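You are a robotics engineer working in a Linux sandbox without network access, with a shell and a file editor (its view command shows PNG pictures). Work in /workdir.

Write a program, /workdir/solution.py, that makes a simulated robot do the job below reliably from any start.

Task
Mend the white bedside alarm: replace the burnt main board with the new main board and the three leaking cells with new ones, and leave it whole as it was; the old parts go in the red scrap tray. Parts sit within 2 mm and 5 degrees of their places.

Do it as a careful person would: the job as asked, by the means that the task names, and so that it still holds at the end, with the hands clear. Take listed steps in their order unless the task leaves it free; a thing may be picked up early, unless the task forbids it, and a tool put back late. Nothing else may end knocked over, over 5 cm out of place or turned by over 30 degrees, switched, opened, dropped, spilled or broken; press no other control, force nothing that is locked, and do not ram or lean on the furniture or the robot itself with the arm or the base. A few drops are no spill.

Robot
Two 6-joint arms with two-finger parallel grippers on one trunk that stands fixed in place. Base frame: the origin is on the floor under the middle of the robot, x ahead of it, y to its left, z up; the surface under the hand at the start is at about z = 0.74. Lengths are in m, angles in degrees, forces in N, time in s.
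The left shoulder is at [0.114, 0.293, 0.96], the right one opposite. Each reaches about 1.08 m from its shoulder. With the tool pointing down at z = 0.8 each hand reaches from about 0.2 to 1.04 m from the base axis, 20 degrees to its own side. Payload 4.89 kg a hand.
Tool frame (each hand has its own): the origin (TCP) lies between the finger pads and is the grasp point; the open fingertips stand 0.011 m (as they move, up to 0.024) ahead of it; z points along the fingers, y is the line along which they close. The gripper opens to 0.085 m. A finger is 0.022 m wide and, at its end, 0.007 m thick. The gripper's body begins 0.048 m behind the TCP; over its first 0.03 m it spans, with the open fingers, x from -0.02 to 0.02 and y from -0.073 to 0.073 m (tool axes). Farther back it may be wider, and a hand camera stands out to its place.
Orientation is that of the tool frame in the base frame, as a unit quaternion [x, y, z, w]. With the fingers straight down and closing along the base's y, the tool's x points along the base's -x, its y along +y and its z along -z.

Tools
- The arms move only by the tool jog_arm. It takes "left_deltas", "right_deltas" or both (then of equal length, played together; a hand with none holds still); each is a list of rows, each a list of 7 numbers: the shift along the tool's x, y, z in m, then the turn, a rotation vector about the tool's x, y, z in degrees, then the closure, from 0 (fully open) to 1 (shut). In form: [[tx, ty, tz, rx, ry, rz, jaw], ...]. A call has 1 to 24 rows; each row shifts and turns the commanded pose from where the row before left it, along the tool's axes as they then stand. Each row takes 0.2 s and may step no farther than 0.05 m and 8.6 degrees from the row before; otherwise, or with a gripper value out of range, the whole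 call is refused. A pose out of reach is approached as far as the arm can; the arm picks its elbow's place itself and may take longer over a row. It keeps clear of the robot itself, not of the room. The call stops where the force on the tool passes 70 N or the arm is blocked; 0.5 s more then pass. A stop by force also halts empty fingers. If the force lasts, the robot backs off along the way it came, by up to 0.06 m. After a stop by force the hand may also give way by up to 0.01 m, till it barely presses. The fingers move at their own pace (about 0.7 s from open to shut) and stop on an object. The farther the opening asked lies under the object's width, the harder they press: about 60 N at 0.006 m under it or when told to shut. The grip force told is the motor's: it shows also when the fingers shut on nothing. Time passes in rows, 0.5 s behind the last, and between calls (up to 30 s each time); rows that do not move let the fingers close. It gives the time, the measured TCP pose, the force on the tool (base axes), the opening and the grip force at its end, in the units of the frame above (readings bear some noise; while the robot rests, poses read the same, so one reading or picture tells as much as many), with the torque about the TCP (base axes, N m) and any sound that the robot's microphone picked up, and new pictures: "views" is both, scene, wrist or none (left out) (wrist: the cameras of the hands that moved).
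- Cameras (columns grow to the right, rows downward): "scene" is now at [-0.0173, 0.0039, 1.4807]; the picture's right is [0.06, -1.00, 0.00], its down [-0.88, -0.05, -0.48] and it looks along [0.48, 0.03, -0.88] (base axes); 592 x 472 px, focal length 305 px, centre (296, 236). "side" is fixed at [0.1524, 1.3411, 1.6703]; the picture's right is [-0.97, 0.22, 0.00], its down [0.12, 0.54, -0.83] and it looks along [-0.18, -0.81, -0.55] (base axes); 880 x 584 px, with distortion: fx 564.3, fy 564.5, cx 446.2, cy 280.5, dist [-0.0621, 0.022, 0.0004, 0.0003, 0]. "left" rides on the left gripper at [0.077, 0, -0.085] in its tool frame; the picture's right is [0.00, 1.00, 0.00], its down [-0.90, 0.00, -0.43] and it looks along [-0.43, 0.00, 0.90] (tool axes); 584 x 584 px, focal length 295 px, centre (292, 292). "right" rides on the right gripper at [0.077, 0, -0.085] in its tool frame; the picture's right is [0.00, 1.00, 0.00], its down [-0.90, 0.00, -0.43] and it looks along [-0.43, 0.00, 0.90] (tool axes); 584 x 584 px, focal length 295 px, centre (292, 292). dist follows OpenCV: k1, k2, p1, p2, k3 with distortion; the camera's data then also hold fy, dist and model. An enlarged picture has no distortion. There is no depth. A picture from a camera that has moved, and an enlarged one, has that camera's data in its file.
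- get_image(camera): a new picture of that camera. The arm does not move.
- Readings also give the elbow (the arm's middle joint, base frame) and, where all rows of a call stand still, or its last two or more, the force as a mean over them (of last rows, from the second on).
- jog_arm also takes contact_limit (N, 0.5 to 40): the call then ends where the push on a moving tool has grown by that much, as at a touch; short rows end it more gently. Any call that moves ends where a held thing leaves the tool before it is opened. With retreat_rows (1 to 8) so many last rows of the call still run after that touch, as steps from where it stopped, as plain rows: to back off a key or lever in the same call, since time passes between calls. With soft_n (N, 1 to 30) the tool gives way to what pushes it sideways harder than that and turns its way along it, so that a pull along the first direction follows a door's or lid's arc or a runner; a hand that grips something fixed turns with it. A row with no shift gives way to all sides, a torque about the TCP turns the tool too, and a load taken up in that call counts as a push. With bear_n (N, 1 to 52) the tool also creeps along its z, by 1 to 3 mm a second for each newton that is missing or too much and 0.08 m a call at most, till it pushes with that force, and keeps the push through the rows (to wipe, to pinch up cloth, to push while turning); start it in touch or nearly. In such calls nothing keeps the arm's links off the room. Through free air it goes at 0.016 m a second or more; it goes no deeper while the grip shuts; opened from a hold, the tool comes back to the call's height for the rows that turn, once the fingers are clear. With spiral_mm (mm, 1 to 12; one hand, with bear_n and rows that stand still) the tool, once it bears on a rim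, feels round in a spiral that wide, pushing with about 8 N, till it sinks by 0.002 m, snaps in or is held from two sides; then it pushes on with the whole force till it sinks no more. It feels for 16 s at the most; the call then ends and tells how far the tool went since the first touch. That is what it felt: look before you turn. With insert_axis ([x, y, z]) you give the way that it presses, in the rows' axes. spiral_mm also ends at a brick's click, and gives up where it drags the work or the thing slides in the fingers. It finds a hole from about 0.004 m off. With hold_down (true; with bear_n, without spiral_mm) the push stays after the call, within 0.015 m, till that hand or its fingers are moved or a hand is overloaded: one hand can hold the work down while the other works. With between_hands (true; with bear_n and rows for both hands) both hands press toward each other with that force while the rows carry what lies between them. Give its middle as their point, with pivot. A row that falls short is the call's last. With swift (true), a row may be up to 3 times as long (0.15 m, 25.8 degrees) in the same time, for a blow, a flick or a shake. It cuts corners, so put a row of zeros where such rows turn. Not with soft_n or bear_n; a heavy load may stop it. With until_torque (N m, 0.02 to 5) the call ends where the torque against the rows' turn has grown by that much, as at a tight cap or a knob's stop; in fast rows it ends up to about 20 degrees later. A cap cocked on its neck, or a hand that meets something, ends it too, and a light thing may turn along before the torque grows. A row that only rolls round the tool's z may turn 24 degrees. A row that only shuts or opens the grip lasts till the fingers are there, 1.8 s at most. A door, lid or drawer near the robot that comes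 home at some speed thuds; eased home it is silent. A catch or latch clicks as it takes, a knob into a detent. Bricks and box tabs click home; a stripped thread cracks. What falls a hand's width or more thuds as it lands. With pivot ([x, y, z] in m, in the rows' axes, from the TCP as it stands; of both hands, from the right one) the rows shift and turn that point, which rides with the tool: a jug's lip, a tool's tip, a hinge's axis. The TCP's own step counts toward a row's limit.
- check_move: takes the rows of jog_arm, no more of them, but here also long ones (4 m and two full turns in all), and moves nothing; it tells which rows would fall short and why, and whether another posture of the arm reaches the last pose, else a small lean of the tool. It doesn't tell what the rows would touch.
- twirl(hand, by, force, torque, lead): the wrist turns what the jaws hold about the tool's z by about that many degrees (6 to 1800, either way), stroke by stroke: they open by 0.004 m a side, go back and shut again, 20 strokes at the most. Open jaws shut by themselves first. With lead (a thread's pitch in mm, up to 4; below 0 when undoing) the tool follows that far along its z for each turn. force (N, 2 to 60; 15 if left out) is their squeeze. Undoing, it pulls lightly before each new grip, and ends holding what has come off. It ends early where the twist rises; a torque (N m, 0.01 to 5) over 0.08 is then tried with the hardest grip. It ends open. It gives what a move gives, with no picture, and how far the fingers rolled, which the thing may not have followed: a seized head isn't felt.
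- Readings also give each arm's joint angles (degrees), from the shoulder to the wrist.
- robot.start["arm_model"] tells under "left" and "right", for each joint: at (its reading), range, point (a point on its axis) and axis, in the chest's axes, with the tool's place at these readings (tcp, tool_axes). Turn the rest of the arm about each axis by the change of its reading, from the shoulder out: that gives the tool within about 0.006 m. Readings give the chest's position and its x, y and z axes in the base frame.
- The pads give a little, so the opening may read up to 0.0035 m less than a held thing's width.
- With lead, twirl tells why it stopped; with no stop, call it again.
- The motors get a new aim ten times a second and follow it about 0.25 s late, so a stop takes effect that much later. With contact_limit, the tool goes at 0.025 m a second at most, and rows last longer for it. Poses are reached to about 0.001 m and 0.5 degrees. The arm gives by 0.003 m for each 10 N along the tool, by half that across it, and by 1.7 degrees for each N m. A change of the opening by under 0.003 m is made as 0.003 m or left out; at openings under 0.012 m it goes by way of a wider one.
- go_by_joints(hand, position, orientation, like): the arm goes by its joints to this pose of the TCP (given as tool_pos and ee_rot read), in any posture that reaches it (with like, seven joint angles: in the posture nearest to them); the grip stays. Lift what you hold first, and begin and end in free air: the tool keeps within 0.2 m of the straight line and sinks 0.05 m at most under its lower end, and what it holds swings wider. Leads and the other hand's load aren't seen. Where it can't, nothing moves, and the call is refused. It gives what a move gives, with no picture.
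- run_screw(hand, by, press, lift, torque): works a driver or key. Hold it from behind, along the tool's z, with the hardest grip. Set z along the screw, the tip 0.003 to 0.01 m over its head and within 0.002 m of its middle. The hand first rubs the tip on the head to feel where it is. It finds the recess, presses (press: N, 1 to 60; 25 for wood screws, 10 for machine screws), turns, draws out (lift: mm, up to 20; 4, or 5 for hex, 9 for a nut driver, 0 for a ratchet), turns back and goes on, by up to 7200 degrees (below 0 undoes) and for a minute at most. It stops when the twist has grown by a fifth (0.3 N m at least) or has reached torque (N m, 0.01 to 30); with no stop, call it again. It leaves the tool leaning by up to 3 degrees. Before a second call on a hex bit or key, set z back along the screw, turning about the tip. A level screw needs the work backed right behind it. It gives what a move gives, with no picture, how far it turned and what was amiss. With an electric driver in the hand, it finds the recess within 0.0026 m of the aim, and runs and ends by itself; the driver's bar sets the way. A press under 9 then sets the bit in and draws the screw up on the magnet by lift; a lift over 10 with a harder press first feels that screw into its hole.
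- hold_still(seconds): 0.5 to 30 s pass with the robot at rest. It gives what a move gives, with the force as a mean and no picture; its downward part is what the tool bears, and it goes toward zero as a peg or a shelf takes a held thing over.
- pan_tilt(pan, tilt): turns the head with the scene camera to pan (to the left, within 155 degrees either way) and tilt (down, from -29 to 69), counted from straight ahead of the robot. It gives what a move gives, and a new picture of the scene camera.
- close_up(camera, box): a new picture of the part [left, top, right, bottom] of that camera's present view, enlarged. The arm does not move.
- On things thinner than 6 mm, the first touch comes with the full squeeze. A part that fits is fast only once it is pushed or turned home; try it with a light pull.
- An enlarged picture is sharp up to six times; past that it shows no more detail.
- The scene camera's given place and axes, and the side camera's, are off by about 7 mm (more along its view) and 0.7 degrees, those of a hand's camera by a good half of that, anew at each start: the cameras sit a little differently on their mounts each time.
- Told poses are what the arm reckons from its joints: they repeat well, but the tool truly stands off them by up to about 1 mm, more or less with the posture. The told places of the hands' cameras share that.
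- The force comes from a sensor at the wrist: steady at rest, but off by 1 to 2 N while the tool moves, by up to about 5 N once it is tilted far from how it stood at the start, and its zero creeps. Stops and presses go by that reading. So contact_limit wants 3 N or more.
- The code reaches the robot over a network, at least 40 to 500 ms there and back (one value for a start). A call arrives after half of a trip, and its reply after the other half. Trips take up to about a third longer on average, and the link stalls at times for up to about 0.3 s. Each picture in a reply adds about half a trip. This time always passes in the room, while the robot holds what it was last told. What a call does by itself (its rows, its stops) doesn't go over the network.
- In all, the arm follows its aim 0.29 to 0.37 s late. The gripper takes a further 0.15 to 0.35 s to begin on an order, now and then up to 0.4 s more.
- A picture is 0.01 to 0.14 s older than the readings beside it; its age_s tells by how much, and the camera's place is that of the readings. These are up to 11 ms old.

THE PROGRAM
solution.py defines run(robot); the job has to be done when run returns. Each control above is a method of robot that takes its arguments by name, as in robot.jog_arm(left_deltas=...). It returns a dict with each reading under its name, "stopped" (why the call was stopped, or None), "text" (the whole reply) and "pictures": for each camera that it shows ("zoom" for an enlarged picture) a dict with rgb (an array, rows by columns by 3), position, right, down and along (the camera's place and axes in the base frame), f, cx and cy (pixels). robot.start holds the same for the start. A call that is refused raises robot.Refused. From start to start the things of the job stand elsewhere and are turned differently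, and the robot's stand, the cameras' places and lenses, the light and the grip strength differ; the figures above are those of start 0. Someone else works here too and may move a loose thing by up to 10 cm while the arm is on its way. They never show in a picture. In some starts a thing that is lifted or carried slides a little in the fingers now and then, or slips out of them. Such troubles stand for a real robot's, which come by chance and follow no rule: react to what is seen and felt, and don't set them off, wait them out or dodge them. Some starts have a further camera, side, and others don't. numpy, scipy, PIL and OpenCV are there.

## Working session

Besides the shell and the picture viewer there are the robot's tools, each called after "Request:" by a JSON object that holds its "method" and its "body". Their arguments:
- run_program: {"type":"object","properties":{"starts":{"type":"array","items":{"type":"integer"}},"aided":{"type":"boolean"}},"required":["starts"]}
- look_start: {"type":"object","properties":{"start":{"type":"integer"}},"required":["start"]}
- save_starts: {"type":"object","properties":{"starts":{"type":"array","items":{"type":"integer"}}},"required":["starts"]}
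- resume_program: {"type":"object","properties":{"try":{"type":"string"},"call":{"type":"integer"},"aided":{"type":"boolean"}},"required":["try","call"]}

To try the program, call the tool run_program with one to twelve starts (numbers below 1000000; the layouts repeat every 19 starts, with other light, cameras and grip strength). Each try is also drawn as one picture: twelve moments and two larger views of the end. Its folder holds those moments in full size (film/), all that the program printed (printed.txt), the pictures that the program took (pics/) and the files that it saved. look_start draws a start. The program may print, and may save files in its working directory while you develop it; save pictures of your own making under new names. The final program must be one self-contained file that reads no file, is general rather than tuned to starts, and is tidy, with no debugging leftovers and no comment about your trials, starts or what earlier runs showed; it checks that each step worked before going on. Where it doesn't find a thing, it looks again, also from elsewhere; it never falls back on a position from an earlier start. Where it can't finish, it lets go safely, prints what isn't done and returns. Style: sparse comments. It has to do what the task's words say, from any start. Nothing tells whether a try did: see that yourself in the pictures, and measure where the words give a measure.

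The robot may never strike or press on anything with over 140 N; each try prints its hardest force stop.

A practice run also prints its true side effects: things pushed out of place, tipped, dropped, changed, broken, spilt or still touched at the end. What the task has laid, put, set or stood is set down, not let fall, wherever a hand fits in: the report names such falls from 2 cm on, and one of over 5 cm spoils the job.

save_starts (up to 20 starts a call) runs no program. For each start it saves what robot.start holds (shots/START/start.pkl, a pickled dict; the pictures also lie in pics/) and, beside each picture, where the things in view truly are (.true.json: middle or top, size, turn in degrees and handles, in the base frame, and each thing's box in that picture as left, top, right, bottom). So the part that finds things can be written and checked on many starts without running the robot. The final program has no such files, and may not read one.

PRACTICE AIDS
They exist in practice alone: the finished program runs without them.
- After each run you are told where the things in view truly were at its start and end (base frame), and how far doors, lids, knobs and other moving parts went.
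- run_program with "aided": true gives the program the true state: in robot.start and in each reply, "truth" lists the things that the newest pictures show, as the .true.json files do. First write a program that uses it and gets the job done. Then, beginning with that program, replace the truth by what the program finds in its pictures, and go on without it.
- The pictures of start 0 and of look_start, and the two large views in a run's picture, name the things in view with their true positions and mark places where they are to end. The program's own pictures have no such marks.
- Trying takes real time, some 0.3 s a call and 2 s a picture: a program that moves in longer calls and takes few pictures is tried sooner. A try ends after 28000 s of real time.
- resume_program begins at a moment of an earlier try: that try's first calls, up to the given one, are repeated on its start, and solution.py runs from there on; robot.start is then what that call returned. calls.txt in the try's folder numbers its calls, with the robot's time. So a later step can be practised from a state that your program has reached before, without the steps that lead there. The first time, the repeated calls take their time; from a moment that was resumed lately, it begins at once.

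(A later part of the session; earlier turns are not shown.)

```bash
cd /workdir && cat src/c_job.py | sed -n 420,900p
```

```text
    def measure_loose(self, hand, part):
        """The full pose of a loose part, from a picture from its side and one from its grip."""
        def beside(pose, aside):
            pose = levelled(pose)
            inward = 1 if apply(inv(pose), WORK_AREA)[1] > 0 else -1
            return self.over(pose @ frame(-0.04, aside * inward) @ part.grips[0].pose)

        self.lookalikes = []
        for attempt in range(6):
            side = self.locate(hand, part, partial(beside, aside=0.045 - 0.02 * (attempt % 2)))
            self.travel(hand, hand.arm.within_reach(self.over(part.pose @ part.grips[0].pose)))
            views = [side, hand.photo(part.outline(0.014))]
            if part is self.clock:
                pose, share, _ = fit(part.shape, views, part.pose, reach=0.0012)
            else:
                pose, share = self.fit_lying(part.shape, part.pose, views)
            if part.shape is NEW_BOARD:
                turned = self.fit_lying(part.shape, part.pose @ frame(yaw=180), views)
                if turned[1] > share:
                    pose, share = turned
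            if part.shape is NEW_CELL and not shows_plus_signs(views, pose):
                turned = part.pose @ frame(Cylinder.MINUS + Cylinder.BAND, yaw=180)
                pose, share = self.fit_lying(part.shape, turned, views)
                if not shows_plus_signs(views, pose):
                    share = 0
            if share > GOOD_FIT:
                part.pose = pose
                return
            if attempt % 2:
                self.lookalikes.append((part.pose, 1.1 * part.shape.box))
        raise Trouble(f'the {part.name} cannot be measured')

    def crowded(self, part, grip):
        """Whether the open fingers would come down on another part."""
        reach = grip.opening / 2 + 0.008
        fingers = np.vstack([patch(-0.012, 0.012, y, y + 0.008, step=0.003) for y in (-reach, reach - 0.008)])
        fingers = apply(part.pose @ grip.pose, fingers)
        return any(depth(other.pose, other.shape.box, fingers).max() > 0 for other in self.others(part)
                   if other is not self.tray)

    def in_tray(self, part):
        return depth(self.tray.pose, TRAY.box, part.pose[:3, 3]) > 0.008 and part.pose[2, 3] < self.floor + 0.024

    def pick_up(self, hand, part):
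        """Takes up a loose part; an old one that turns out to lie in the tray is left there."""
        tried = []
        for _ in range(len(part.grips) + 3):
            self.make_way_for(hand)
            hand.set_opening(part.grips[0].opening)
            before = part.pose
            self.measure_loose(hand, part)
            if part.shape in (OLD_CELL, OLD_BOARD) and self.in_tray(part):
                return
            pose, slack, grips = part.pose, 0.0025, part.grips
            if grips is CELL_GRIPS:
                slope = abs(pose[2, 0])
                pose, slack = levelled(pose), slack + 0.008 * slope
                grips = [grip for grip in grips if slope < 0.12 or grip.width < 0.02]
            elif grips is BOARD_GRIPS and pose[2, 3] < self.floor + 0.005:
                grips = BUZZER_GRIPS
            in_reach = [grip for grip in grips if self.can_grip(hand, pose @ grip.pose, -1)]
            if hand is self.right and not in_reach:
                self.park(self.left, part)
                continue
            grips = in_reach or grips
            if apart(before, part.pose)[0] > 0.005 or all(grip in tried for grip in grips):
                tried = []
            grip = min((g for g in grips if g not in tried), key=lambda g: self.crowded(part, g))
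            tried.append(grip)
            if self.take(hand, part, pose @ grip.pose, grip, slack):
                self.travel(hand, self.carrying(hand, hand.pose @ hand.held))
                return
        raise Trouble(f'the {part.name} cannot be gripped')

    def let_go(self, hand):
        part, hand.part = hand.part, None
        part.pose = hand.pose @ hand.held
        hand.set_opening(min(WIDE, part.width + 0.006))
        self.travel(hand, self.over(hand.pose))

    def set_down(self, hand, pose):
        """Lowers the held part to a pose and lets go; False if it meets something early."""
        part, above = hand.part, self.carrying(hand, pose)
        self.travel(hand, above)
        if hand.lower(raised(pose @ inv(hand.held), -0.012)) > 0.019:
            self.travel(hand, above)
            return False
        self.let_go(hand)
        part.pose, part.loose = pose, True
        return True

    def transfer(self, hand, part, place):
        """Brings a part to a place, picking it up again if it slips on the way."""
        shunned = []
        for _ in range(6):
            try:
                if hand.part is not part:
                    self.pick_up(hand, part)
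                if hand.part is not part:
                    return
                pose = place(shunned)
                if self.set_down(hand, pose):
                    return
                shunned.append(pose)
            except Slipped as slip:
                self.dropped(slip.hand, slip.part)
        raise Trouble(f'the {part.name} cannot be set down')

    def dropped(self, hand, part):
        part.pose, part.loose = at_height(levelled(part.pose), self.floor + part.rest), True
        hand.set_opening(part.grips[0].opening)
        self.travel(hand, self.over(hand.pose))

    def park(self, hand, part, reserved=()):
        self.make_way_for(hand)
        self.transfer(hand, part, lambda shunned: self.free_place(hand, part, shunned, reserved))

    def scrap(self, part):
        self.transfer(self.right, part, lambda shunned: self.tray_place(part, shunned))
        self.scrapped[part], part.loose = inv(self.tray.pose) @ part.pose, False

    def across_tray(self, pose):
        """The pose turned across the tray, with the hand's camera away from the left hand."""
        yaw = heading(pose) + 90
        return frame(*pose[:3, 3], yaw + 180 * round((heading(self.clock.pose) - yaw) / 180))

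    def tray_place(self, part, shunned):
        """A free place on the tray's floor."""
        if apply(inv(self.clock.pose), self.tray.pose[:3, 3])[0] < 0.05:
            self.left_away()
        self.locate(self.right, self.tray,
                    lambda pose: self.carrying(self.right, self.across_tray(pose) @ frame(-0.03)))
        used = [*self.scrapped.values(), *(inv(self.tray.pose) @ pose for pose in shunned)]
        xs = (0.046, 0.01, -0.02, -0.046) if part is self.old_board else (-0.056, -0.03, -0.004, 0.022, 0.05)
        spots = [frame(x, y, TRAY_FLOOR + part.rest) for y in (0, 0.025, -0.025) for x in xs]
        spot = max(spots, key=lambda spot: min([0.02] + [apart(spot, other)[0] for other in used]))
        return self.across_tray(self.tray.pose @ spot)

    def check_tray(self):
        """Looks that the old parts lie in the tray, and brings back those that do not."""
        for _ in range(3):
            view = self.locate(self.right, self.tray,
                               lambda pose: self.across_tray(pose) @ grip_at(-0.03, 0, 0.09, WIDE))
            self.scrapped, missing = {}, []
            for part in (self.old_board, *self.old_cells):
                if self.match(part, [view], self.tray.pose, 0.08, [TRAY_FLOOR + part.rest]) and self.in_tray(part):
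                    self.scrapped[part] = inv(self.tray.pose) @ part.pose
                else:
                    missing.append(part)
                part.loose = False
            if not missing:
                return
            for part in missing:
                self.find(self.right, part, 1)
                self.scrap(part)
        raise Trouble('not all old parts are seen in the tray')

    # Taking apart

    def left_to_clock(self):
        """Brings the open left hand over the grille end and measures the clock from there."""
        for _ in range(4):
            self.left_away()
            self.make_room()
            self.right_aside()
            before = self.clock.pose
            self.locate(self.left, self.clock, lambda pose: pose @ raised(HOLD, 0.06))
            if apart(before, self.clock.pose)[0] < 0.02:
                self.left_zero = self.left.push
                return
        raise Trouble('the clock does not stay in its place')

    def hold_clock(self):
        left = self.left
        for _ in range(4):
            if self.left_at_clock:
                return
            self.left_to_clock()
            goal = self.clock.pose @ HOLD
            self.travel(left, self.over(goal))
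            if left.lower(raised(goal, 0.001)) < 0.002:
                left.settle(goal)
                self.left_zero = left.push
                self.left_at_clock = left.squeeze(0.07)
        if not self.left_at_clock:
            raise Trouble('the left hand cannot hold the clock')

    def bear_down(self, force):
        """The left hand presses the clock onto the mat, so that a pull does not lift it."""
        if self.left.push < self.left_zero + force:
            self.left.load(self.left_zero + force)

    def pull(self):
        """Pulls the gripped part up, harder and harder; tells whether it came out."""
        hand = self.right
        self.bear_down(HOLD_FORCE)
        zero, start = hand.push, hand.pose
        self.link.heard = ''
        hand.play(raised(start, 0.009), 0.002)
        while 3 < zero - hand.push < PULL_LIMIT and apart(start, hand.pose)[0] < 0.022:
            self.bear_down(zero - hand.push + 8)
            hand.shift(0.003)
        if 'pop' in self.link.heard or (abs(hand.push - zero) < 3 and self.left.width > 0.066):
            return True
        hand.load(zero)
        hand.lower(start)
        return False

    def take_fitted(self, part, grip):
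        """The right hand grips a part in its seat, unless the left one had to leave meanwhile."""
        hand, clock, before = self.right, self.clock, self.clock.pose
        hand.set_opening(grip.opening)
        self.locate(hand, clock, lambda pose: self.over(pose @ part.seat @ grip.pose))
        part.pose = clock.pose @ part.seat
        return (self.left_at_clock and apart(before, clock.pose)[0] < 0.007
                and self.take(hand, part, part.pose @ grip.pose, grip, 0.002))

    def slipped_in_pull(self, part):
        self.dropped(self.right, part)
        part.fitted = part.fitted and 'pop' not in self.link.heard
        part.loose = not part.fitted

    def pull_out(self, part, grip):
        """Takes a part out of its seat while the left hand holds the clock."""
        hand = self.right
        for _ in range(5):
            if not part.fitted:
                return
            self.hold_clock()
            self.bear_down(HOLD_FORCE)
            if self.take_fitted(part, grip):
                try:
                    part.fitted = not self.pull()
                    if part.fitted:
                        self.let_go(hand)
                    else:
                        self.travel(hand, self.carrying(hand, hand.pose @ hand.held))
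                except Slipped:
                    self.slipped_in_pull(part)
            if part.fitted:
                self.right_aside()
                self.left_away()
        if part.fitted:
            raise Trouble(f'the {part.name} does not come out')

    def pull_apart(self, pinch, step):
        """Lifts the clock by its shell, pinches the case and pulls; tells whether they parted."""
        left, right = self.left, self.right
        start = right.pose
        right.move(raised(start, PINCH_LIFT), 0.007)
        pinch = raised(pinch, right.pose[2, 3] - start[2, 3])
        left.move(pinch, 0.008)
        left.settle(pinch)
        if left.squeeze(0.07):
            zero = right.push
            right.play(raised(right.pose, 0.029), step)
            if 'pop' in self.link.heard or (abs(right.push - zero) < 3 and left.width > 0.066):
                return True
            right.load(zero)
        left.set_opening(WIDE)
        left.move(pinch @ frame(z=-0.025))
        right.lower(raised(start, -0.003))
        self.let_go(right)
        return False

    def part_shell(self, step):
        """One attempt at taking the shell off the case."""
        left, shell = self.left, self.shell
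        self.left_to_clock()
        seen = self.clock.pose
        self.travel(left, raised(seen @ PINCH, PINCH_LIFT) @ frame(z=-0.025))
        self.left_at_clock, self.link.heard = True, ''
        try:
            if self.take_fitted(shell, SHELL_PULL):
                shell.fitted = not self.pull_apart(seen @ PINCH, step)
            self.right_aside()
        except Slipped:
            self.slipped_in_pull(shell)
            self.right_aside()
        if left.opening < WIDE and left.width > 0.066:
            left.move(raised(seen @ UPRIGHT_PINCH, 0.008))
            left.lower(seen @ UPRIGHT_PINCH)
        self.left_at_clock = False
        self.left_away()

    def take_off_lid(self):
        self.make_room(1)
        self.shell.pose = self.clock.pose
        for_shell = self.free_place(self.right, self.shell), np.array([[-1], [1]]) * self.shell.room
        self.pull_out(self.lid, LID_GRIPS[0])
        self.clock.shape = OPEN_BAY
        self.park(self.right, self.lid, [for_shell])

    def scrap_cell(self, cell):
        self.pull_out(cell, CELL_PULL)
        self.scrap(cell)

    def take_off_shell(self):
        for step in (0.01, 0.01, 0.03, 0.03, 0.03):
            if self.shell.fitted:
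                self.part_shell(step)
        if self.shell.fitted:
            raise Trouble('the back shell does not come off')
        self.clock.shape = CASE
        self.park(self.right, self.shell)

    def scrap_board(self):
        self.pull_out(self.old_board, BOARD_PULL)
        self.hold_needed = False
        self.scrap(self.old_board)

    # Putting together

    def held_squarely(self):
        """Whether the right hand has its part the way that it is put in."""
        hand, part = self.right, self.right.part
        distance, angle = apart(inv(hand.held), part.grips[0].pose)
        return distance < (0.003 if part.shape is NEW_CELL else 0.035) and angle < 7

    def has_slid(self):
        hand, part = self.right, self.right.part
        part.pose = hand.pose @ hand.held
        view = hand.photo(part.outline(0.008))
        view.blinds.pop()
        sunk, share = fit_in_fingers(part.shape, view, part.pose)
        return sunk > SLIDE or share < 0.4 or hand.width < part.width - 0.0015

    def press(self, zero, force, lowest):
        """Presses down until something snaps in; tells whether it did."""
        hand = self.right
        while 'snap' not in self.link.heard and hand.push - zero < force and hand.pose[2, 3] > lowest:
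            hand.shift(-0.003)
        hand.load(zero)
        return 'snap' in self.link.heard

    def press_home(self, goal, lead, rim, force):
        """Sets the held part on its seat and presses till it snaps in."""
        hand = self.right
        hand.move(raised(goal, lead), 0.008)
        hand.settle(raised(goal, lead))
        zero = hand.push
        self.link.heard = ''
        return hand.lower(at_height(hand.pose, goal[2, 3])) <= rim and self.press(zero, force, goal[2, 3] - 0.003)

    def press_on_top(self, part):
        """Lets go of a part on its seat and presses it home with the shut fingers."""
        hand = self.right
        self.let_go(hand)
        part.pose = self.clock.pose @ part.seat
        top = part.pose @ grip_at(0, 0, 0.012, 0)
        hand.set_opening(0)
        self.travel(hand, self.over(top))
        zero = hand.push
        part.fitted = hand.lower(top) > 0 and self.press(zero, PUSH_LIMIT, top[2, 3])
        part.loose = not part.fitted
        self.travel(hand, self.over(top))

    def put_in(self, part, lead, rim, force, stand_off=np.eye(4)):
        """Fetches a part and fits it. It is clear of the seat at the height lead, and has
        missed if it touches above the height rim. From stand_off the clock can be seen."""
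        hand, clock, seat = self.right, self.clock, part.seat
        misses, slides, self.link.heard = 0, 0, ''
        for _ in range(10):
            if part.fitted:
                return
            try:
                if hand.part is not part:
                    self.pick_up(hand, part)
                self.make_way_for(hand)
                if not self.held_squarely():
                    self.park(hand, part)
                    continue
                self.locate(hand, clock, lambda pose: self.carrying(hand, pose @ stand_off @ seat))
                if not self.reachable(clock.pose, -2):
                    self.make_room()
                    continue
                self.travel(hand, self.carrying(hand, clock.pose @ seat))
                if slides < 2 and self.has_slid():
                    slides += 1
                    self.park(hand, part)
                    continue
                goal = clock.pose @ seat @ inv(hand.held)
                part.fitted = self.press_home(goal, lead, rim, min(PUSH_LIMIT, force + 6 * misses))
                misses += 1
                if part.fitted:
                    self.let_go(hand)
                elif part in (self.shell, self.lid) and hand.pose[2, 3] < goal[2, 3] - 0.002:
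                    self.press_on_top(part)
                elif misses % 2 == 0:
                    self.park(hand, part)
            except Slipped as slip:
                self.dropped(slip.hand, slip.part)
                if 'snap' in self.link.heard:
                    part.fitted, part.loose = True, False
        if not part.fitted:
            raise Trouble(f'the {part.name} does not go in')

    def fit_board(self):
        self.put_in(self.new_board, 0.009, 0.005, 25)

    def fit_shell(self):
        self.put_in(self.shell, 0.009, 0.0035, 50, frame(y=-0.087))
        self.clock.shape = OPEN_BAY

    def fit_cell(self, cell):
        self.put_in(cell, 0.012, 0.0065, 20)

    def fit_lid(self):
        self.put_in(self.lid, 0.015, 0.007, 45, frame(y=-0.06))
        self.clock.shape = CLOSED_CLOCK

    def finish(self):
        """Looks that the clock is whole, and puts it back if it had to be moved."""
        clock = self.clock
        self.locate(self.right, clock, lambda pose: pose @ grip_at(-0.02, 0, 0.1, WIDE))
        home = clock.pose @ inv(self.clock_moved)
        if not np.allclose(self.clock_moved, np.eye(4)) and self.clutter(clock, home, clock.room) < 1:
            self.move_clock(home)

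    def steps(self):
        return ([('find the parts', self.survey), ('take off the lid', self.take_off_lid)]
                + [(f'scrap {cell.name}', partial(self.scrap_cell, cell)) for cell in self.old_cells]
                + [('take off the back shell', self.take_off_shell),
                   ('scrap the burnt board', self.scrap_board),
                   ('fit the new board', self.fit_board), ('fit the back shell', self.fit_shell)]
                + [(f'fit {cell.name}', partial(self.fit_cell, cell)) for cell in self.new_cells]
                + [('fit the lid', self.fit_lid), ('check the clock', self.finish),
                   ('check the tray', self.check_tray)])

    def withdraw(self):
        """Sets down what is held and takes both hands clear."""
        def park(hand):
            if hand.part and hand.part is not self.clock:
                self.park(hand, hand.part)

        def put_down(hand):
            if hand.part:
                hand.lower(at_height(hand.pose, self.floor))
                self.let_go(hand)

        actions = [partial(action, hand) for hand in (self.left, self.right) for action in (park, put_down)]
        for action in (*actions, self.left_away, partial(self.travel, self.right, self.right.rest)):
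            try:
                action()
            except Trouble as trouble:
                print('While withdrawing:', trouble)


def run(robot):
    repair = Repair(robot)
    steps, setbacks = repair.steps(), 0
    while steps and setbacks < 3:
        name, step = steps[0]
        try:
            step()
            steps.pop(0)
        except Trouble as trouble:
            print(f'Could not {name}: {trouble}.')
            setbacks += 1
            repair.withdraw()
    repair.withdraw()
    print('Not done: ' + ', '.join(name for name, _ in steps) if steps else 'The clock is mended.')
```

```bash
cd /workdir && cat src/a_vision.py
```

```text
"""Mends the bedside alarm: new main board, new cells, old parts into the scrap tray.

The left hand holds the clock, the right hand does the work. Every part is measured by
fitting its edges to a hand-camera picture just before it is gripped or put in.
Lengths are in metres and angles in degrees; poses are 4 x 4 matrices in the base frame.
"""
import copy
import itertools
from functools import partial

import cv2
import numpy as np
from numpy.linalg import inv, norm
from scipy.spatial.transform import Rotation


# Geometry

def frame(x=0.0, y=0.0, z=0.0, yaw=0.0, pitch=0.0, roll=0.0):
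    pose = np.eye(4)
    pose[:3, :3] = Rotation.from_euler('ZYX', [yaw, pitch, roll], degrees=True).as_matrix()
    pose[:3, 3] = x, y, z
    return pose


def nudge(step):
    """Pose of a shift and a rotation vector in radians."""
    pose = np.eye(4)
    pose[:3, :3] = cv2.Rodrigues(np.array(step[3:], float))[0]
    pose[:3, 3] = step[:3]
    return pose


def apply(pose, points):
    return np.asarray(points, float) @ pose[:3, :3].T + pose[:3, 3]


def wrap(angle):
    return (angle + 180) % 360 - 180


def heading(pose):
    return np.degrees(np.arctan2(pose[1, 0], pose[0, 0]))


def apart(a, b):
    """Distance and angle between two poses."""
    turn = Rotation.from_matrix(a[:3, :3].T @ b[:3, :3]).magnitude()
    return norm(a[:3, 3] - b[:3, 3]), np.degrees(turn)


def raised(pose, by):
    return frame(z=by) @ pose


def at_height(pose, z):
    return raised(pose, z - pose[2, 3])


def levelled(pose):
    return frame(*pose[:3, 3], heading(pose))


def depth(pose, box, points):
    """How far inside a box points lie, seen from above; below 0 outside it."""
    local = apply(inv(levelled(pose)), points)[..., :2]
    return np.minimum(local - box[0, :2], box[1, :2] - local).min(-1)


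def lattice(xs, ys, zs=(0.0,)):
    return np.array(list(itertools.product(xs, ys, zs)), float)


def patch(x0, x1, y0, y1, z=0.0, step=0.005):
    return lattice(np.linspace(x0, x1, int((x1 - x0) / step) + 2),
                   np.linspace(y0, y1, int((y1 - y0) / step) + 2), [z])


# Shapes. An edge sample is a row of point, tangent and the side it is seen from.

def edge(a, b, seen_from=(0, 0, 1), step=0.004):
    a, b = np.array(a, float), np.array(b, float)
    count = max(1, int(norm(b - a) / step))
    points = a + np.outer((np.arange(count) + 0.5) / count, b - a)
    return np.hstack([points, np.tile([*(b - a) / norm(b - a), *seen_from], (count, 1))])


def rectangle(length, width, z, x=0.0, y=0.0, corner=0.001, walls=False, step=0.004):
    """Edges of a level rectangle; with walls, each is seen only from outside its wall."""
    a, b, sides = length / 2, width / 2, []
    for s in (-1, 1):
        sides.append(edge((x - a + corner, y + s * b, z), (x + a - corner, y + s * b, z),
                          (0, s, 0) if walls else (0, 0, 1), step))
        sides.append(edge((x + s * a, y - b + corner, z), (x + s * a, y + b - corner, z),
                          (s, 0, 0) if walls else (0, 0, 1), step))
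    return np.vstack(sides)


def placed(pose, samples):
    turn = pose[:3, :3].T
    return np.hstack([apply(pose, samples[:, :3]), samples[:, 3:6] @ turn, samples[:, 6:] @ turn])


def border(length, width, z, step=0.01):
    return rectangle(length, width, z, step=step)[:, :3]


class Shape:
    """A part's edges and colours in its own frame, whose origin is under its middle."""

    def __init__(self, size, edges, colours):
        self.box = np.array([[-0.5, -0.5, 0], [0.5, 0.5, 1]]) * size
        self.samples = np.vstack(edges)
        self.colours = colours

    def edges(self, eye):
        sight = eye - self.samples[:, :3]
        facing = np.sum(sight * self.samples[:, 6:], 1) / norm(sight, axis=1)
        return self.samples[facing > 0.08]


class Cylinder:
    """A cell, with the origin in its middle and x pointing to its minus end."""

    RADIUS, MINUS, BAND, PLUS = 0.00525, 0.0211, -0.0102, -0.0213

    def __init__(self, colours):
        self.box = np.array([[-1], [1]]) * [0.02225, self.RADIUS, self.RADIUS]
        self.colours = colours

    def edges(self, eye):
        middle = np.arctan2(eye[2], eye[1])
        half = np.arccos(min(1.0, self.RADIUS / norm(eye[1:])))
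        out = []
        for angle in (middle - half, middle + half):
            y, z = self.RADIUS * np.cos(angle), self.RADIUS * np.sin(angle)
            out.append(edge((self.PLUS + 0.001, y, z), (self.MINUS - 0.001, y, z), step=0.0025))
        for x, count in ((self.MINUS, 5), (self.BAND, 7), (self.PLUS, 3)):
            for angle in middle + np.linspace(-0.6, 0.6, count):
                c, s = np.cos(angle), np.sin(angle)
                out.append([[x, self.RADIUS * c, self.RADIUS * s, 0, -s, c, 0, c, s]])
        return np.vstack(out)


# The clock lies on its face; its x runs from the grille to the far end, its y to the snooze bar.
SHELL_SEAT = frame(z=0.010)
LID_SEAT = frame(0.014, 0, 0.026)
BOARD_SEAT = frame(-0.0224, 0, 0.011)
CELL_SEATS = [frame(x, -0.0005, 0.033, yaw=-90) for x in (0.038, 0.014, -0.010)]
MAT_THICKNESS = 0.011

SHELL_EDGES = np.vstack(
    [rectangle(0.15, 0.07, 0.016)]
    + [edge((x, -0.014, 0.016), (x, 0.014, 0.016), step=0.009)
       for slot in range(6) for x in -0.06125 + 0.00436 * slot + np.array([-0.001, 0.001])])
MARK_EDGES = np.vstack(
    [edge((x - 0.003, y, 0.016), (x + 0.003, y, 0.016), step=0.003)
     for x in (0.038, 0.014, -0.010) for y in (-0.00985, -0.00855)])
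LID_EDGES = np.vstack([rectangle(0.075, 0.055, 0.015), rectangle(0.075, 0.055, 0, walls=True)])
CASE_FOOT = rectangle(0.15, 0.07, 0, walls=True, step=0.008)
BUZZER = frame(0.002, 0.002, 0.0105)
BOARD_EDGES = np.vstack(
    [rectangle(0.046, 0.034, 0.0016, corner=0.002, step=0.0025),
     rectangle(0.046, 0.034, 0, corner=0.002, walls=True),
     rectangle(0.022, 0.004, 0.004, y=-0.013, step=0.003)]
    + [placed(BUZZER @ frame(yaw=yaw), edge((0.006, -0.001, 0), (0.006, 0.001, 0)))
       for yaw in range(0, 360, 20)])
BOARD_PATCH = border(0.040, 0.028, 0.0016, 0.005)


def housing(z):
    return [('plain', border(0.142, 0.062, z)), ('ground', border(0.17, 0.09, 0))]


CLOSED_CLOCK = Shape((0.15, 0.07, 0.041), [placed(SHELL_SEAT, SHELL_EDGES), CASE_FOOT,
                                           placed(LID_SEAT, LID_EDGES)], housing(0.026))
OPEN_BAY = Shape((0.15, 0.07, 0.038), [placed(SHELL_SEAT, SHELL_EDGES), CASE_FOOT], housing(0.026))
CASE = Shape((0.15, 0.07, 0.016),
             [rectangle(0.1503, 0.0702, 0.014), rectangle(0.147, 0.0669, 0.014, step=0.008),
              rectangle(0.124, 0.0498, 0.0056), edge((-0.027, 0.039, 0.010), (0.027, 0.039, 0.010))],
             housing(0.014))
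SHELL = Shape((0.15, 0.07, 0.016), [SHELL_EDGES, MARK_EDGES], housing(0.016))
LID = Shape((0.075, 0.055, 0.015), [LID_EDGES],
            [('plain', border(0.065, 0.045, 0.015)), ('ground', border(0.095, 0.075, 0))])
NEW_BOARD = Shape((0.046, 0.034, 0.010), [BOARD_EDGES], [('green', BOARD_PATCH)])
OLD_BOARD = Shape((0.046, 0.034, 0.010), [BOARD_EDGES], [('dull', BOARD_PATCH)])
NEW_CELL = Cylinder([('blue', patch(-0.008, 0.019, -0.003, 0.003, 0, 0.004)),
                     ('pale', patch(-0.019, -0.014, -0.002, 0.002, 0, 0.002))])
OLD_CELL = Cylinder([('warm', patch(-0.008, -0.003, -0.002, 0.002, 0.004, 0.002)),
                     ('dull', patch(-0.02, -0.012, -0.003, 0.003, 0.004, 0.002))])
TRAY = Shape((0.17, 0.12, 0.026), [rectangle(0.17, 0.12, 0.024, corner=0.012, step=0.008)],
             [('red', border(0.16, 0.11, 0.024)), ('ground', border(0.19, 0.14, 0.024))])
MAT = Shape((0.64, 0.32, 0), [rectangle(0.638, 0.318, 0, step=0.02)],
            [('mat', border(0.62, 0.30, 0, 0.03)), ('plain', border(0.66, 0.34, 0, 0.03))])


# Pictures

MAT_TINT = np.array([-0.31, 0.14])
CONTRAST = np.array([[1 / 3, 1 / 3, 1 / 3], [1, 0, -1], [-0.5, 1, -0.5]], np.float32).T


def tint(rgb):
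    """Red and blue against green, in logarithms."""
    logs = np.log(rgb + 8)
    return logs[..., [0, 2]] - logs[..., 1:2]


def colour_shares(tints):
    """How far each pixel is of each colour, from 0 to 1."""
    def ramp(value, low, high):
        return np.clip((value - low) / (high - low), 0, 1)

    r, b = tints[..., 0], tints[..., 1]
    blue = ramp(b, 0.28, 0.48) * ramp(-r, -0.2, 0)
    green = ramp(-r, 0.02, 0.15) * ramp(-b, 0.05, 0.2)
    red = ramp(r, 0.25, 0.45)
    cool = ramp(b - r, 0.18, 0.34)
    return {'blue': blue, 'green': green, 'red': red,
            'mat': cool * (1 - blue) * (1 - green),
            'plain': (1 - cool) * (1 - red) * (1 - green),
            'pale': 1 - cool,
            'ground': (1 - red) * (0.7 + 0.3 * cool),
            'dull': (1 - cool) * (1 - red),
            'warm': ramp(r - b, 0.2, 0.45)}


class View:
    """A picture with its camera's pose and the boxes that may hide things in it."""

    def __init__(self, picture, blinds=()):
        self.pose = np.eye(4)
        axes = np.array([picture['right'], picture['down'], picture['along']]).T
        self.pose[:3, :3] = Rotation.from_matrix(axes).as_matrix()
        self.pose[:3, 3] = picture['position']
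        self.f = picture['f']
        self.centre = np.array([picture['cx'], picture['cy']]) - 0.5
        self.rgb = cv2.GaussianBlur(picture['rgb'].astype(np.float32), (0, 0), 0.9)
        self.blinds = list(blinds)
        tints = tint(self.rgb[::6, ::6]).reshape(-1, 2)
        on_mat = np.abs(tints[:, 1] - tints[:, 0] - 0.52) < 0.3
        self.cast = np.median(tints[on_mat], 0) - MAT_TINT if on_mat.mean() > 0.08 else np.zeros(2)

    def remounted(self, mount):
        other = copy.copy(self)
        other.pose = self.pose @ mount
        return other

    def without(self, blinds):
        other = copy.copy(self)
        other.blinds = self.blinds + blinds
        return other

    def pixels(self, points, mount=np.eye(4)):
        local = apply(inv(self.pose @ mount), points)
        scale = self.f / np.maximum(local[..., 2], 1e-3)
        return self.centre + local[..., :2] * scale[..., None], scale

    def shows(self, points):
        pixels = self.pixels(points)[0]
        shown = np.all((pixels > 2) & (pixels < np.array(self.rgb.shape[1::-1]) - 3), -1)
        for pose, (low, high) in self.blinds:
            into = inv(pose)
            eye = apply(into, self.pose[:3, 3])
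            ray = apply(into, points) - eye + 1e-9
            a, b = (low - eye) / ray, (high - eye) / ray
            enter, leave = np.minimum(a, b).max(-1), np.maximum(a, b).min(-1)
            shown &= (enter > leave) | (enter > 1) | (leave < 0)
        return shown

    def window(self, points):
        """The part of the picture that holds these points, as left, top, right, bottom."""
        pixels, size = self.pixels(points)[0], np.array(self.rgb.shape[1::-1])
        low = np.clip(pixels.min(0), 0, size - 50)
        return [int(v) for v in (*low, *np.clip(pixels.max(0), low + 50, size))]

    def sample(self, pixels, blur=0.0):
        rgb = cv2.GaussianBlur(self.rgb, (0, 0), blur) if blur > 0.7 else self.rgb
        return cv2.remap(rgb, pixels.astype(np.float32), None, cv2.INTER_LINEAR,
                         borderMode=cv2.BORDER_REPLICATE)


def find_edges(view, samples, reach):
    """For each sample: the nearby image edge as a pixel and a normal, and its strength."""
    pixels, scale = view.pixels(samples[:, :3])
    along = view.pixels(samples[:, :3] + 0.0012 * samples[:, 3:6])[0] - pixels
    normal = along[:, ::-1] * [1, -1] / (norm(along, axis=1)[:, None] + 1e-9)
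    span = max(2, int(np.ceil(reach * np.median(scale))))
    offsets = np.arange(-span - 2, span + 3)
    line = pixels[:, None] + offsets[:, None] * normal[:, None]
    profile = np.mean([view.sample(line + t * along[:, None]) for t in np.linspace(-1, 1, 5)], 0)
    slope = norm((profile[:, 2:] - profile[:, :-2]) @ CONTRAST, axis=2)
    slope /= profile.mean((1, 2))[:, None] + 15
    before, middle, after = slope[:, :-2], slope[:, 1:-1], slope[:, 2:]
    peaks = np.where((middle >= before) & (middle > after), middle, 0)
    best = np.argmax(np.sqrt(peaks) * np.exp(-(offsets[2:-2] / span) ** 2), 1)
    pick = np.arange(len(best)), best
    bend = np.maximum(2 * middle[pick] - before[pick] - after[pick], 1e-6)
    shift = best - span + np.clip(0.5 * (after[pick] - before[pick]) / bend, -0.5, 0.5)
    return pixels + shift[:, None] * normal, normal, peaks[pick]


def spread(x=0.0, y=0.0, z=0.0, roll=0.0, pitch=0.0, yaw=0.0):
    return np.array([x, y, z, *np.radians([roll, pitch, yaw])])


LEVEL = spread(x=0.02, y=0.02, yaw=10)


def fit(shape, views, pose, free=LEVEL, free_mount=spread(), reach=0.003):
    """Fits a shape to pictures. Gives its pose, the share of its visible edges that were
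    found (those along it count as much as those across), and the correction of the mount."""
    sigma = np.concatenate([free, free_mount])
    loose = np.flatnonzero(sigma)
    state, share = np.zeros(12), 0.0
    for window in np.geomspace(reach, 0.0008, 6):
        now, mount = pose @ nudge(state[:6]), nudge(state[6:])
        found = []
        for view in views:
            seen = view.remounted(mount)
            samples = shape.edges(apply(inv(now), seen.pose[:3, 3]))
            samples = samples[seen.shows(apply(now, samples[:, :3]))]
            if len(samples) >= 8:
                found.append((view, samples, *find_edges(seen, placed(now, samples), window)))
        if not found:
            return pose, 0.0, np.eye(4)

        def misses(values):
            part, camera, out = pose @ nudge(values[:6]), nudge(values[6:]), []
            for view, samples, target, normal, _ in found:
                pixels, scale = view.pixels(apply(part, samples[:, :3]), camera)
                out.append(np.sum((pixels - target) * normal, 1) / scale)
            return np.concatenate(out)

        trust = np.clip(np.concatenate([f[4] for f in found]) / 0.06, 0, 1) ** 2
        miss = misses(state)
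        slopes = np.array([(misses(state + 1e-5 * np.eye(12)[i]) - miss) / 1e-5 for i in loose]).T
        step = np.zeros(len(loose))
        for scale in (window / 2, window / 3, window / 4, window / 4):
            weight = trust / (1 + ((miss + slopes @ step) / scale) ** 2) ** 2 / 0.0003 ** 2
            prior = sigma[loose] ** -2
            step = -np.linalg.solve(slopes.T * weight @ slopes + np.diag(prior),
                                    slopes.T * weight @ miss + prior * state[loose])
        state[loose] += step
        hits = (np.abs(miss + slopes @ step) < 0.0005) & (trust > 0.3)
        along = np.concatenate([np.abs(f[1][:, 3]) > 0.5 for f in found])
        share = np.mean([hits[group].sum() / max(group.sum(), 6) for group in (along, ~along)])
    return pose @ nudge(state[:6]), share, nudge(state[6:])


def best_fit(shape, views, guesses, *free, **options):
    """The pose and share of the best fit from several guesses; the first wins a tie."""
    return max((fit(shape, views, guess, *free, **options)[:2] for guess in guesses), key=lambda f: f[1])


def fit_in_fingers(shape, view, pose):
    """Fits a held part's height in the fingers; gives how far it has sunk and the share found."""
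    samples = shape.edges(apply(inv(pose), view.pose[:3, 3]))
    samples = samples[view.shows(apply(pose, samples[:, :3]))]
    shown = Shape((0, 0, 0), [samples], ())
    fits = [fit(shown, [view], raised(pose, z), spread(z=0.005), reach=0.0012) for z in np.arange(-4, 2) * 0.002]
    best, share, _ = max(fits, key=lambda f: np.sqrt(find_edges(view, placed(f[0], samples), 0.0002)[2]).sum())
    return pose[2, 3] - best[2, 3], share


class Plan:
    """The pictures redrawn from straight above, for one height."""

    def __init__(self, views, xs, ys, z):
        points = np.dstack([*np.meshgrid(xs, ys, indexing='ij'), np.full((len(xs), len(ys)), z)])
        self.known = np.zeros(points.shape[:2], bool)
        rgb = np.zeros(points.shape, np.float32)
        tints = np.zeros((*self.known.shape, 2), np.float32)
        for view in views:
            pixels, scale = view.pixels(points)
            fresh = view.shows(points) & ~self.known
            if fresh.any():
                rgb[fresh] = view.sample(pixels, 0.4 * (xs[1] - xs[0]) * np.median(scale[fresh]))[fresh]
                tints[fresh] = tint(rgb[fresh]) - view.cast
                self.known |= fresh
        self.colours = colour_shares(tints)
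        self.grey = rgb.mean(2).astype(np.uint8)
        dx, dy = np.gradient(rgb @ CONTRAST, axis=(0, 1))
        power = np.sum(dx * dx + dy * dy, 2) + (0.04 * (rgb.mean(2) + 15)) ** 2
        self.grain = np.sum(dx * dx - dy * dy, 2) / power, np.sum(2 * dx * dy, 2) / power
        self.known = cv2.erode(self.known.astype(np.uint8), np.ones((3, 3))) > 0
        self.layers = {}

    def obstacles(self):
        """Where the mat is covered, or darker than around, with a margin of two cells."""
        dark = self.grey + 8.0 < 0.75 * (cv2.medianBlur(self.grey, 15) + 8.0)
        return cv2.dilate((dark | (self.layer('mat') < 0.5)).astype(np.uint8), np.ones((5, 5))) > 0

    def layer(self, key):
        """Evidence for a colour, or for edges whose normal lies at key * 10 degrees."""
        if key not in self.layers:
            if isinstance(key, str):
                values = self.colours[key]
            else:
                angle = np.radians(20 * key)
                values = np.maximum(self.grain[0] * np.cos(angle) + self.grain[1] * np.sin(angle), 0)
            self.layers[key] = np.where(self.known, values, 0.4).astype(np.float32)
        return self.layers[key]


def search(shape, views, guess, radius, turn=180):
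    """The best level pose of a shape within a radius and a turn of a guess, and its score."""
    extent = norm(shape.box[1, :2])
    cell = np.clip(radius / 60, 0.0008, max(0.0016, extent / 40))
    pad, half = int(1.5 * extent / cell) + 3, int(radius / cell)
    ticks = np.arange(-half - pad, half + pad + 1) * cell
    xs, ys, side = guess[0, 3] + ticks, guess[1, 3] + ticks, 2 * half + 1
    plans = {}

    def evidence(points, keys):
        total = np.zeros((side, side), np.float32)
        for (x, y, z), key in zip(points, keys):
            level = round(z / 0.002)
            if level not in plans:
                plans[level] = Plan(views, xs, ys, guess[2, 3] + 0.002 * level)
            i, j = pad + round(x / cell), pad + round(y / cell)
            total += plans[level].layer(key)[i:i + side, j:j + side]
        return total / len(points)

    samples = shape.edges(np.array([0, 0, 10.0]))
    samples = samples[np.linspace(0, len(samples) - 1, min(90, len(samples))).astype(int)]
    step = np.degrees(1.5 * cell / extent)
    best = 0.0, guess
    for yaw in heading(guess) + np.linspace(-turn, turn, 2 * int(turn / step) + 3):
        turned = placed(frame(yaw=yaw), samples)
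        normals = np.degrees(np.arctan2(turned[:, 3], -turned[:, 4]))
        score = evidence(turned[:, :3], np.round(normals / 10).astype(int) % 18)
        for name, points in shape.colours:
            score *= evidence(apply(frame(yaw=yaw), points), [name] * len(points))
        i, j = np.unravel_index(np.argmax(score), score.shape)
        if score[i, j] > best[0]:
            best = score[i, j], frame(xs[pad + i], ys[pad + j], guess[2, 3], yaw)
    return best[1], best[0]


def shows_plus_signs(views, pose):
    """Whether a new cell at this pose has its red crosses on a white band at its plus end."""
    band = np.array([[x, Cylinder.RADIUS * np.sin(a), Cylinder.RADIUS * np.cos(a)]
                     for x in np.linspace(-0.0195, -0.012, 12) for a in np.linspace(-0.8, 0.8, 14)])
    tints = np.vstack([tint(view.sample(view.pixels(apply(pose, band))[0][None])[0]) - view.cast
                       for view in views])
    redness = tints[:, 0] - np.maximum(tints[:, 1], 0)
    return np.percentile(redness, 95) > 0.25 > np.percentile(redness, 25)
```

```bash
cd /workdir && cat src/b_robot.py; cat dev/build.py; cat dev/ed.py; cat dev/sum.py
```

```text
# The robot

class Trouble(Exception):
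    """A step did not work out."""


class Slipped(Trouble):
    """The held part has left the fingers."""

    def __init__(self, hand, part):
        super().__init__(f'the {part.name} slipped')
        self.hand, self.part = hand, part


WIDE = 0.0855
GIVE = 0.00023
RESOLUTION = 0.001
POINTING_DOWN = frame(roll=180)
STAND_STILL = [[0] * 6] * 2


def fingertip(width):
    """How far the fingertips stand ahead of the TCP at this opening."""
    swing = np.sin(np.radians(-5.4)) + width / 0.1143
    return 0.011 + 0.05715 * (np.sqrt(1 - swing ** 2) - np.cos(np.radians(40.6)))


def grip_at(x, y, z, width, yaw=0.0, lean=0.0, along=0.0):
    """Tool pose that puts a point of the fingertips' line, this far along it, at x, y, z."""
    return frame(x, y, z, yaw, lean) @ POINTING_DOWN @ frame(-along, 0, -fingertip(width))


class Link:
    """The robot with its latest readings and the sounds heard."""

    def __init__(self, robot):
        self.robot, self.last, self.heard = robot, robot.start, ''

    def call(self, tool, **arguments):
        try:
            reply = getattr(self.robot, tool)(**arguments)
        except self.robot.Refused as refusal:
            raise Trouble(f'{tool} was refused: {refusal}')
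        if 'left_tool_pos' in reply:
            self.last = reply
        self.heard += ' '.join(line for line in reply['text'].splitlines() if 'heard' in line)
        return reply

    def close_up(self, camera, box):
        return self.call('close_up', camera=camera, box=box)['pictures']['zoom']


class Arm:
    """Joint angles for a tool pose, from the robot's arm model."""

    ELBOW, ROLL = (25, 156.5), 170

    def __init__(self, start, name):
        model, joints = start['arm_model'][name], [0, 1, 3, 4, 5, 6]
        chest = np.eye(4)
        chest[:3, :3], chest[:3, 3] = np.transpose(start['chest axes']), start['chest position']
        self.home = np.radians(model['at'])[joints]
        self.points = apply(chest, model['point'])[joints]
        self.axes = (model['axis'] @ chest[:3, :3].T)[joints]
        self.tool = np.eye(4)
        self.tool[:3, :3], self.tool[:3, 3] = np.transpose(model['tool_axes']), model['tcp']
        self.tool = chest @ self.tool
        self.sense = np.sign(self.axes[5] @ self.tool[:3, 2])

    def solve(self, goal):
        """The joint angles that come nearest to a pose, and whether they get there."""
        angles = self.home.copy()
        angles[5] -= self.sense * np.radians(wrap(heading(goal) - heading(self.tool)))
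        for _ in range(40):
            chain, points, axes = np.eye(4), [], []
            for point, axis, turn in zip(self.points, self.axes, angles - self.home):
                points.append(apply(chain, point))
                axes.append(chain[:3, :3] @ axis)
                chain = chain @ nudge([*point, *axis * turn]) @ nudge([*-point, 0, 0, 0])
            tool = chain @ self.tool
            twist = cv2.Rodrigues(goal[:3, :3] @ tool[:3, :3].T)[0].ravel()
            error = np.concatenate([goal[:3, 3] - tool[:3, 3], 0.3 * twist])
            if norm(error) < 0.001:
                break
            slopes = np.hstack([np.cross(axes, tool[:3, 3] - points), 0.3 * np.array(axes)]).T
            step = np.linalg.solve(slopes.T @ slopes + 1e-4 * np.eye(6), slopes.T @ error)
            angles += step * min(1, 0.35 / np.abs(step).max())
        return wrap(np.degrees(angles)), norm(error) < 0.001

    def reaches(self, goal, margin=0):
        """Whether the elbow is neither stretched nor folded up at this pose."""
        angles, there = self.solve(goal)
        return there and self.ELBOW[0] + margin < angles[2] < self.ELBOW[1] - margin

    def roll(self, goal):
        """How far the wrist is turned from its middle, counted like the heading."""
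        return -self.sense * self.solve(goal)[0][5]

    def within_roll(self, goal):
        roll = self.roll(goal)
        return goal @ frame(yaw=roll - np.clip(roll, -self.ROLL, self.ROLL))

    def within_reach(self, goal):
        """The pose, shifted toward the middle of the arm's range as far as is needed."""
        out = goal[:2, 3] - self.points[0, :2]
        step = frame(*out / norm(out) * (0.01 if norm(out) < 0.65 else -0.01))
        for _ in range(30):
            if self.reaches(goal, -2):
                break
            goal = step @ goal
        return goal


class Hand:
    def __init__(self, link, name, rest):
        self.link, self.name, self.rest = link, name, rest
        self.arm = Arm(link.robot.start, name)
        self.opening = WIDE
        self.bias = 0.0
        self.part = self.held = None
        self.lens = View(link.robot.start['pictures'][name])
        self.camera, self.mount = inv(self.pose) @ self.lens.pose, np.eye(4)

    def reading(self, what):
        return self.link.last[f'{self.name}_{what}']

    @property
    def pose(self):
        pose = frame(*self.reading('tool_pos'))
        pose[:3, :3] = Rotation.from_quat(self.reading('ee_rot')).as_matrix()
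        return raised(pose, self.bias)

    @property
    def width(self):
        return self.reading('gripper_width')

    @property
    def push(self):
        return self.reading('force')[2]

    def blinds(self):
        """Boxes around the gripper and what it holds."""
        inner, tip = self.width / 2, fingertip(self.width)
        boxes = [[(-0.039, -0.039, -0.2), (0.039, 0.039, -0.0655)],
                 [(-0.012, -0.039, -0.1), (0.012, 0.039, -0.05)]]
        for side in (-1, 1):
            boxes += [[(-0.012, side * inner, tip - 0.04), (0.012, side * (inner + 0.009), tip)],
                      [(-0.015, side * (inner + 0.005), -0.03), (0.015, side * (inner + 0.022), tip - 0.015)],
                      [(-0.021, side * (inner + 0.002), -0.1), (0.021, side * 0.077, tip - 0.04)]]
        blinds = [(self.pose, np.array(box)) for box in boxes]
        return blinds + ([(self.pose @ self.held, 1.03 * self.part.shape.box)] if self.part else [])

    def photo(self, points=None):
        """A picture of the hand's camera, enlarged to these points if there are any."""
        if points is None:
            picture = self.link.call('get_image', camera=self.name)['pictures'][self.name]
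        else:
            self.lens.pose = self.pose @ self.camera @ self.mount
            picture = self.link.close_up(self.name, self.lens.window(points))
        view = View(picture, self.blinds())
        view.pose = raised(view.pose, self.bias) @ self.mount
        return view

    def jog(self, rows, **options):
        jaw = float(np.clip(1 - self.opening / WIDE, 0, 1))
        rows = [[*map(float, row), jaw] for row in rows]
        stopped = self.link.call('jog_arm', **{self.name + '_deltas': rows}, **options)['stopped']
        if stopped and 'left the tool' in stopped:
            self.link.call('hold_still', seconds=0.6)
            stopped = None
        if self.part and self.width < self.part.width - 0.005:
            self.part.pose = self.pose @ self.held
            part, self.part = self.part, None
            raise Slipped(self, part)
        return stopped

    def rows(self, start, goal, step):
        """Rows along the straight line, turning the way that the wrist has room for."""
        spin = wrap(heading(goal) - heading(start))
        spin += 360 * round((self.arm.roll(goal) - self.arm.roll(start) - spin) / 360)
        rest = Rotation.from_matrix((inv(start) @ frame(yaw=-spin) @ goal)[:3, :3]).as_rotvec()
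        shift = goal[:3, 3] - start[:3, 3]
        count = int(max(norm(shift) / step, (abs(spin) + np.degrees(norm(rest))) / 8)) + 1
        rows, before = [], start
        for t in np.arange(1, count + 1) / count:
            pose = frame(yaw=t * spin) @ start @ nudge([0, 0, 0, *t * rest])
            pose[:3, 3] = start[:3, 3] + t * shift
            row, before = inv(before) @ pose, pose
            rows.append([*row[:3, 3], *Rotation.from_matrix(row[:3, :3]).as_rotvec(degrees=True)])
        return rows

    def play(self, goal, step, **options):
        rows = self.rows(self.pose, goal, step) + STAND_STILL
        for first in range(0, len(rows), 24):
            stopped = self.jog(rows[first:first + 24], **options)
            if stopped:
                return stopped
        return None

    def move(self, goal, step=0.04):
        """Moves through free air until the hand is there."""
        for _ in range(4):
            distance, angle = apart(self.pose, goal)
            if distance < 0.003 and angle < 1.2:
                return
            stopped = self.play(goal, step)
            if stopped:
                raise Trouble(f'the {self.name} hand was stopped: {stopped}')
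        raise Trouble(f'the {self.name} hand fell short')

    def settle(self, goal):
        """Takes out the last small error, in whole steps of the arm's resolution."""
        for _ in range(3):
            error = (goal - self.pose)[:3, 3] / RESOLUTION
            shift = RESOLUTION * np.round(error) * (np.abs(error) > 0.6)
            turn = Rotation.from_matrix((inv(self.pose) @ goal)[:3, :3]).as_rotvec(degrees=True)
            turn *= np.abs(turn) > 0.45
            if not shift.any() and not turn.any():
                return
            self.jog([[*shift @ self.pose[:3, :3], *turn]] + STAND_STILL)

    def lower(self, goal, force=4.0):
        """Goes gently to a pose; gives the height that is left if it touches before."""
        touched = self.play(goal, 0.004, contact_limit=force)
        gap = self.pose[2, 3] - goal[2, 3]
        return max(0.0, gap) if touched or gap > 0.003 else 0.0

    def shift(self, up):
        """Shifts the aim up or down, whatever the load, and waits for a steady force."""
        self.jog([[*self.pose[2, :3] * up, 0, 0, 0]] + STAND_STILL)

    def load(self, force):
        """Brings the upward force on the tool to this reading."""
        for _ in range(6):
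            if abs(self.push - force) < 4:
                return
            self.shift(np.clip(GIVE * (self.push - force), -0.015, 0.015))

    def set_opening(self, width):
        if width != self.opening:
            self.opening = width
            self.jog([[0] * 6])

    def squeeze(self, width):
        """Shuts the fingers hard on something this wide; tells whether it is there."""
        self.set_opening(max(0.0, width - 0.011))
        return width - 0.0037 < self.width < width + 0.002
import sys
s=''.join(open('/workdir/src/'+f).read() for f in ('a_vision.py','b_robot.py','c_job.py'))
for f in sys.argv[1:]: s+= f+'\n' if '=' in f else open('/workdir/dev/'+f+'.py').read()
open('/workdir/solution.py','w').write(s); compile(s,'solution.py','exec'); print(len(s.splitlines()),'lines')
class Ed:
    def __init__(s,f): s.f='/workdir/'+f; s.s=open(s.f).read()
    def __enter__(s): return s
    def __exit__(s,t,*a):
        if t is None: open(s.f,'w').write(s.s)
    def sub(s,a,b,n=1):
        assert s.s.count(a)>=1 and (n==0 or s.s.count(a)==n),(a,s.s.count(a)); s.s=s.s.replace(a,b)
    def between(s,a,b,new):
        assert s.s.count(a)==1,(a,s.s.count(a)); i=s.s.index(a); j=s.s.index(b,i+1); s.s=s.s[:i]+new+s.s[j:]
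import sys,glob,re
for d in sorted(glob.glob('/workdir/runs/'+sys.argv[1]+'*'),key=lambda d:int(d.split('start')[-1])):
    L=[l.rstrip() for f in ('/log.txt','/printed.txt') if glob.glob(d+f) for l in open(d+f) if l.strip()]
    print('==',d.split('/')[-1],'|',' | '.join(l[:150] for l in L if not re.match(r' *\d+ +\d+\.\d',l)))
    step=''
    for l in L:
        if 'STEP' in l: step=l.split()[3]
        if re.search(r'EXC|SLID|> find|> dropped|False|passed its limit|left the tool|blocked|transfer \w+ clock|transfer left|transfer right new',l): print('   s'+step,re.sub(' +',' ',l)[:int(sys.argv[2]) if len(sys.argv)>2 else 150])
```

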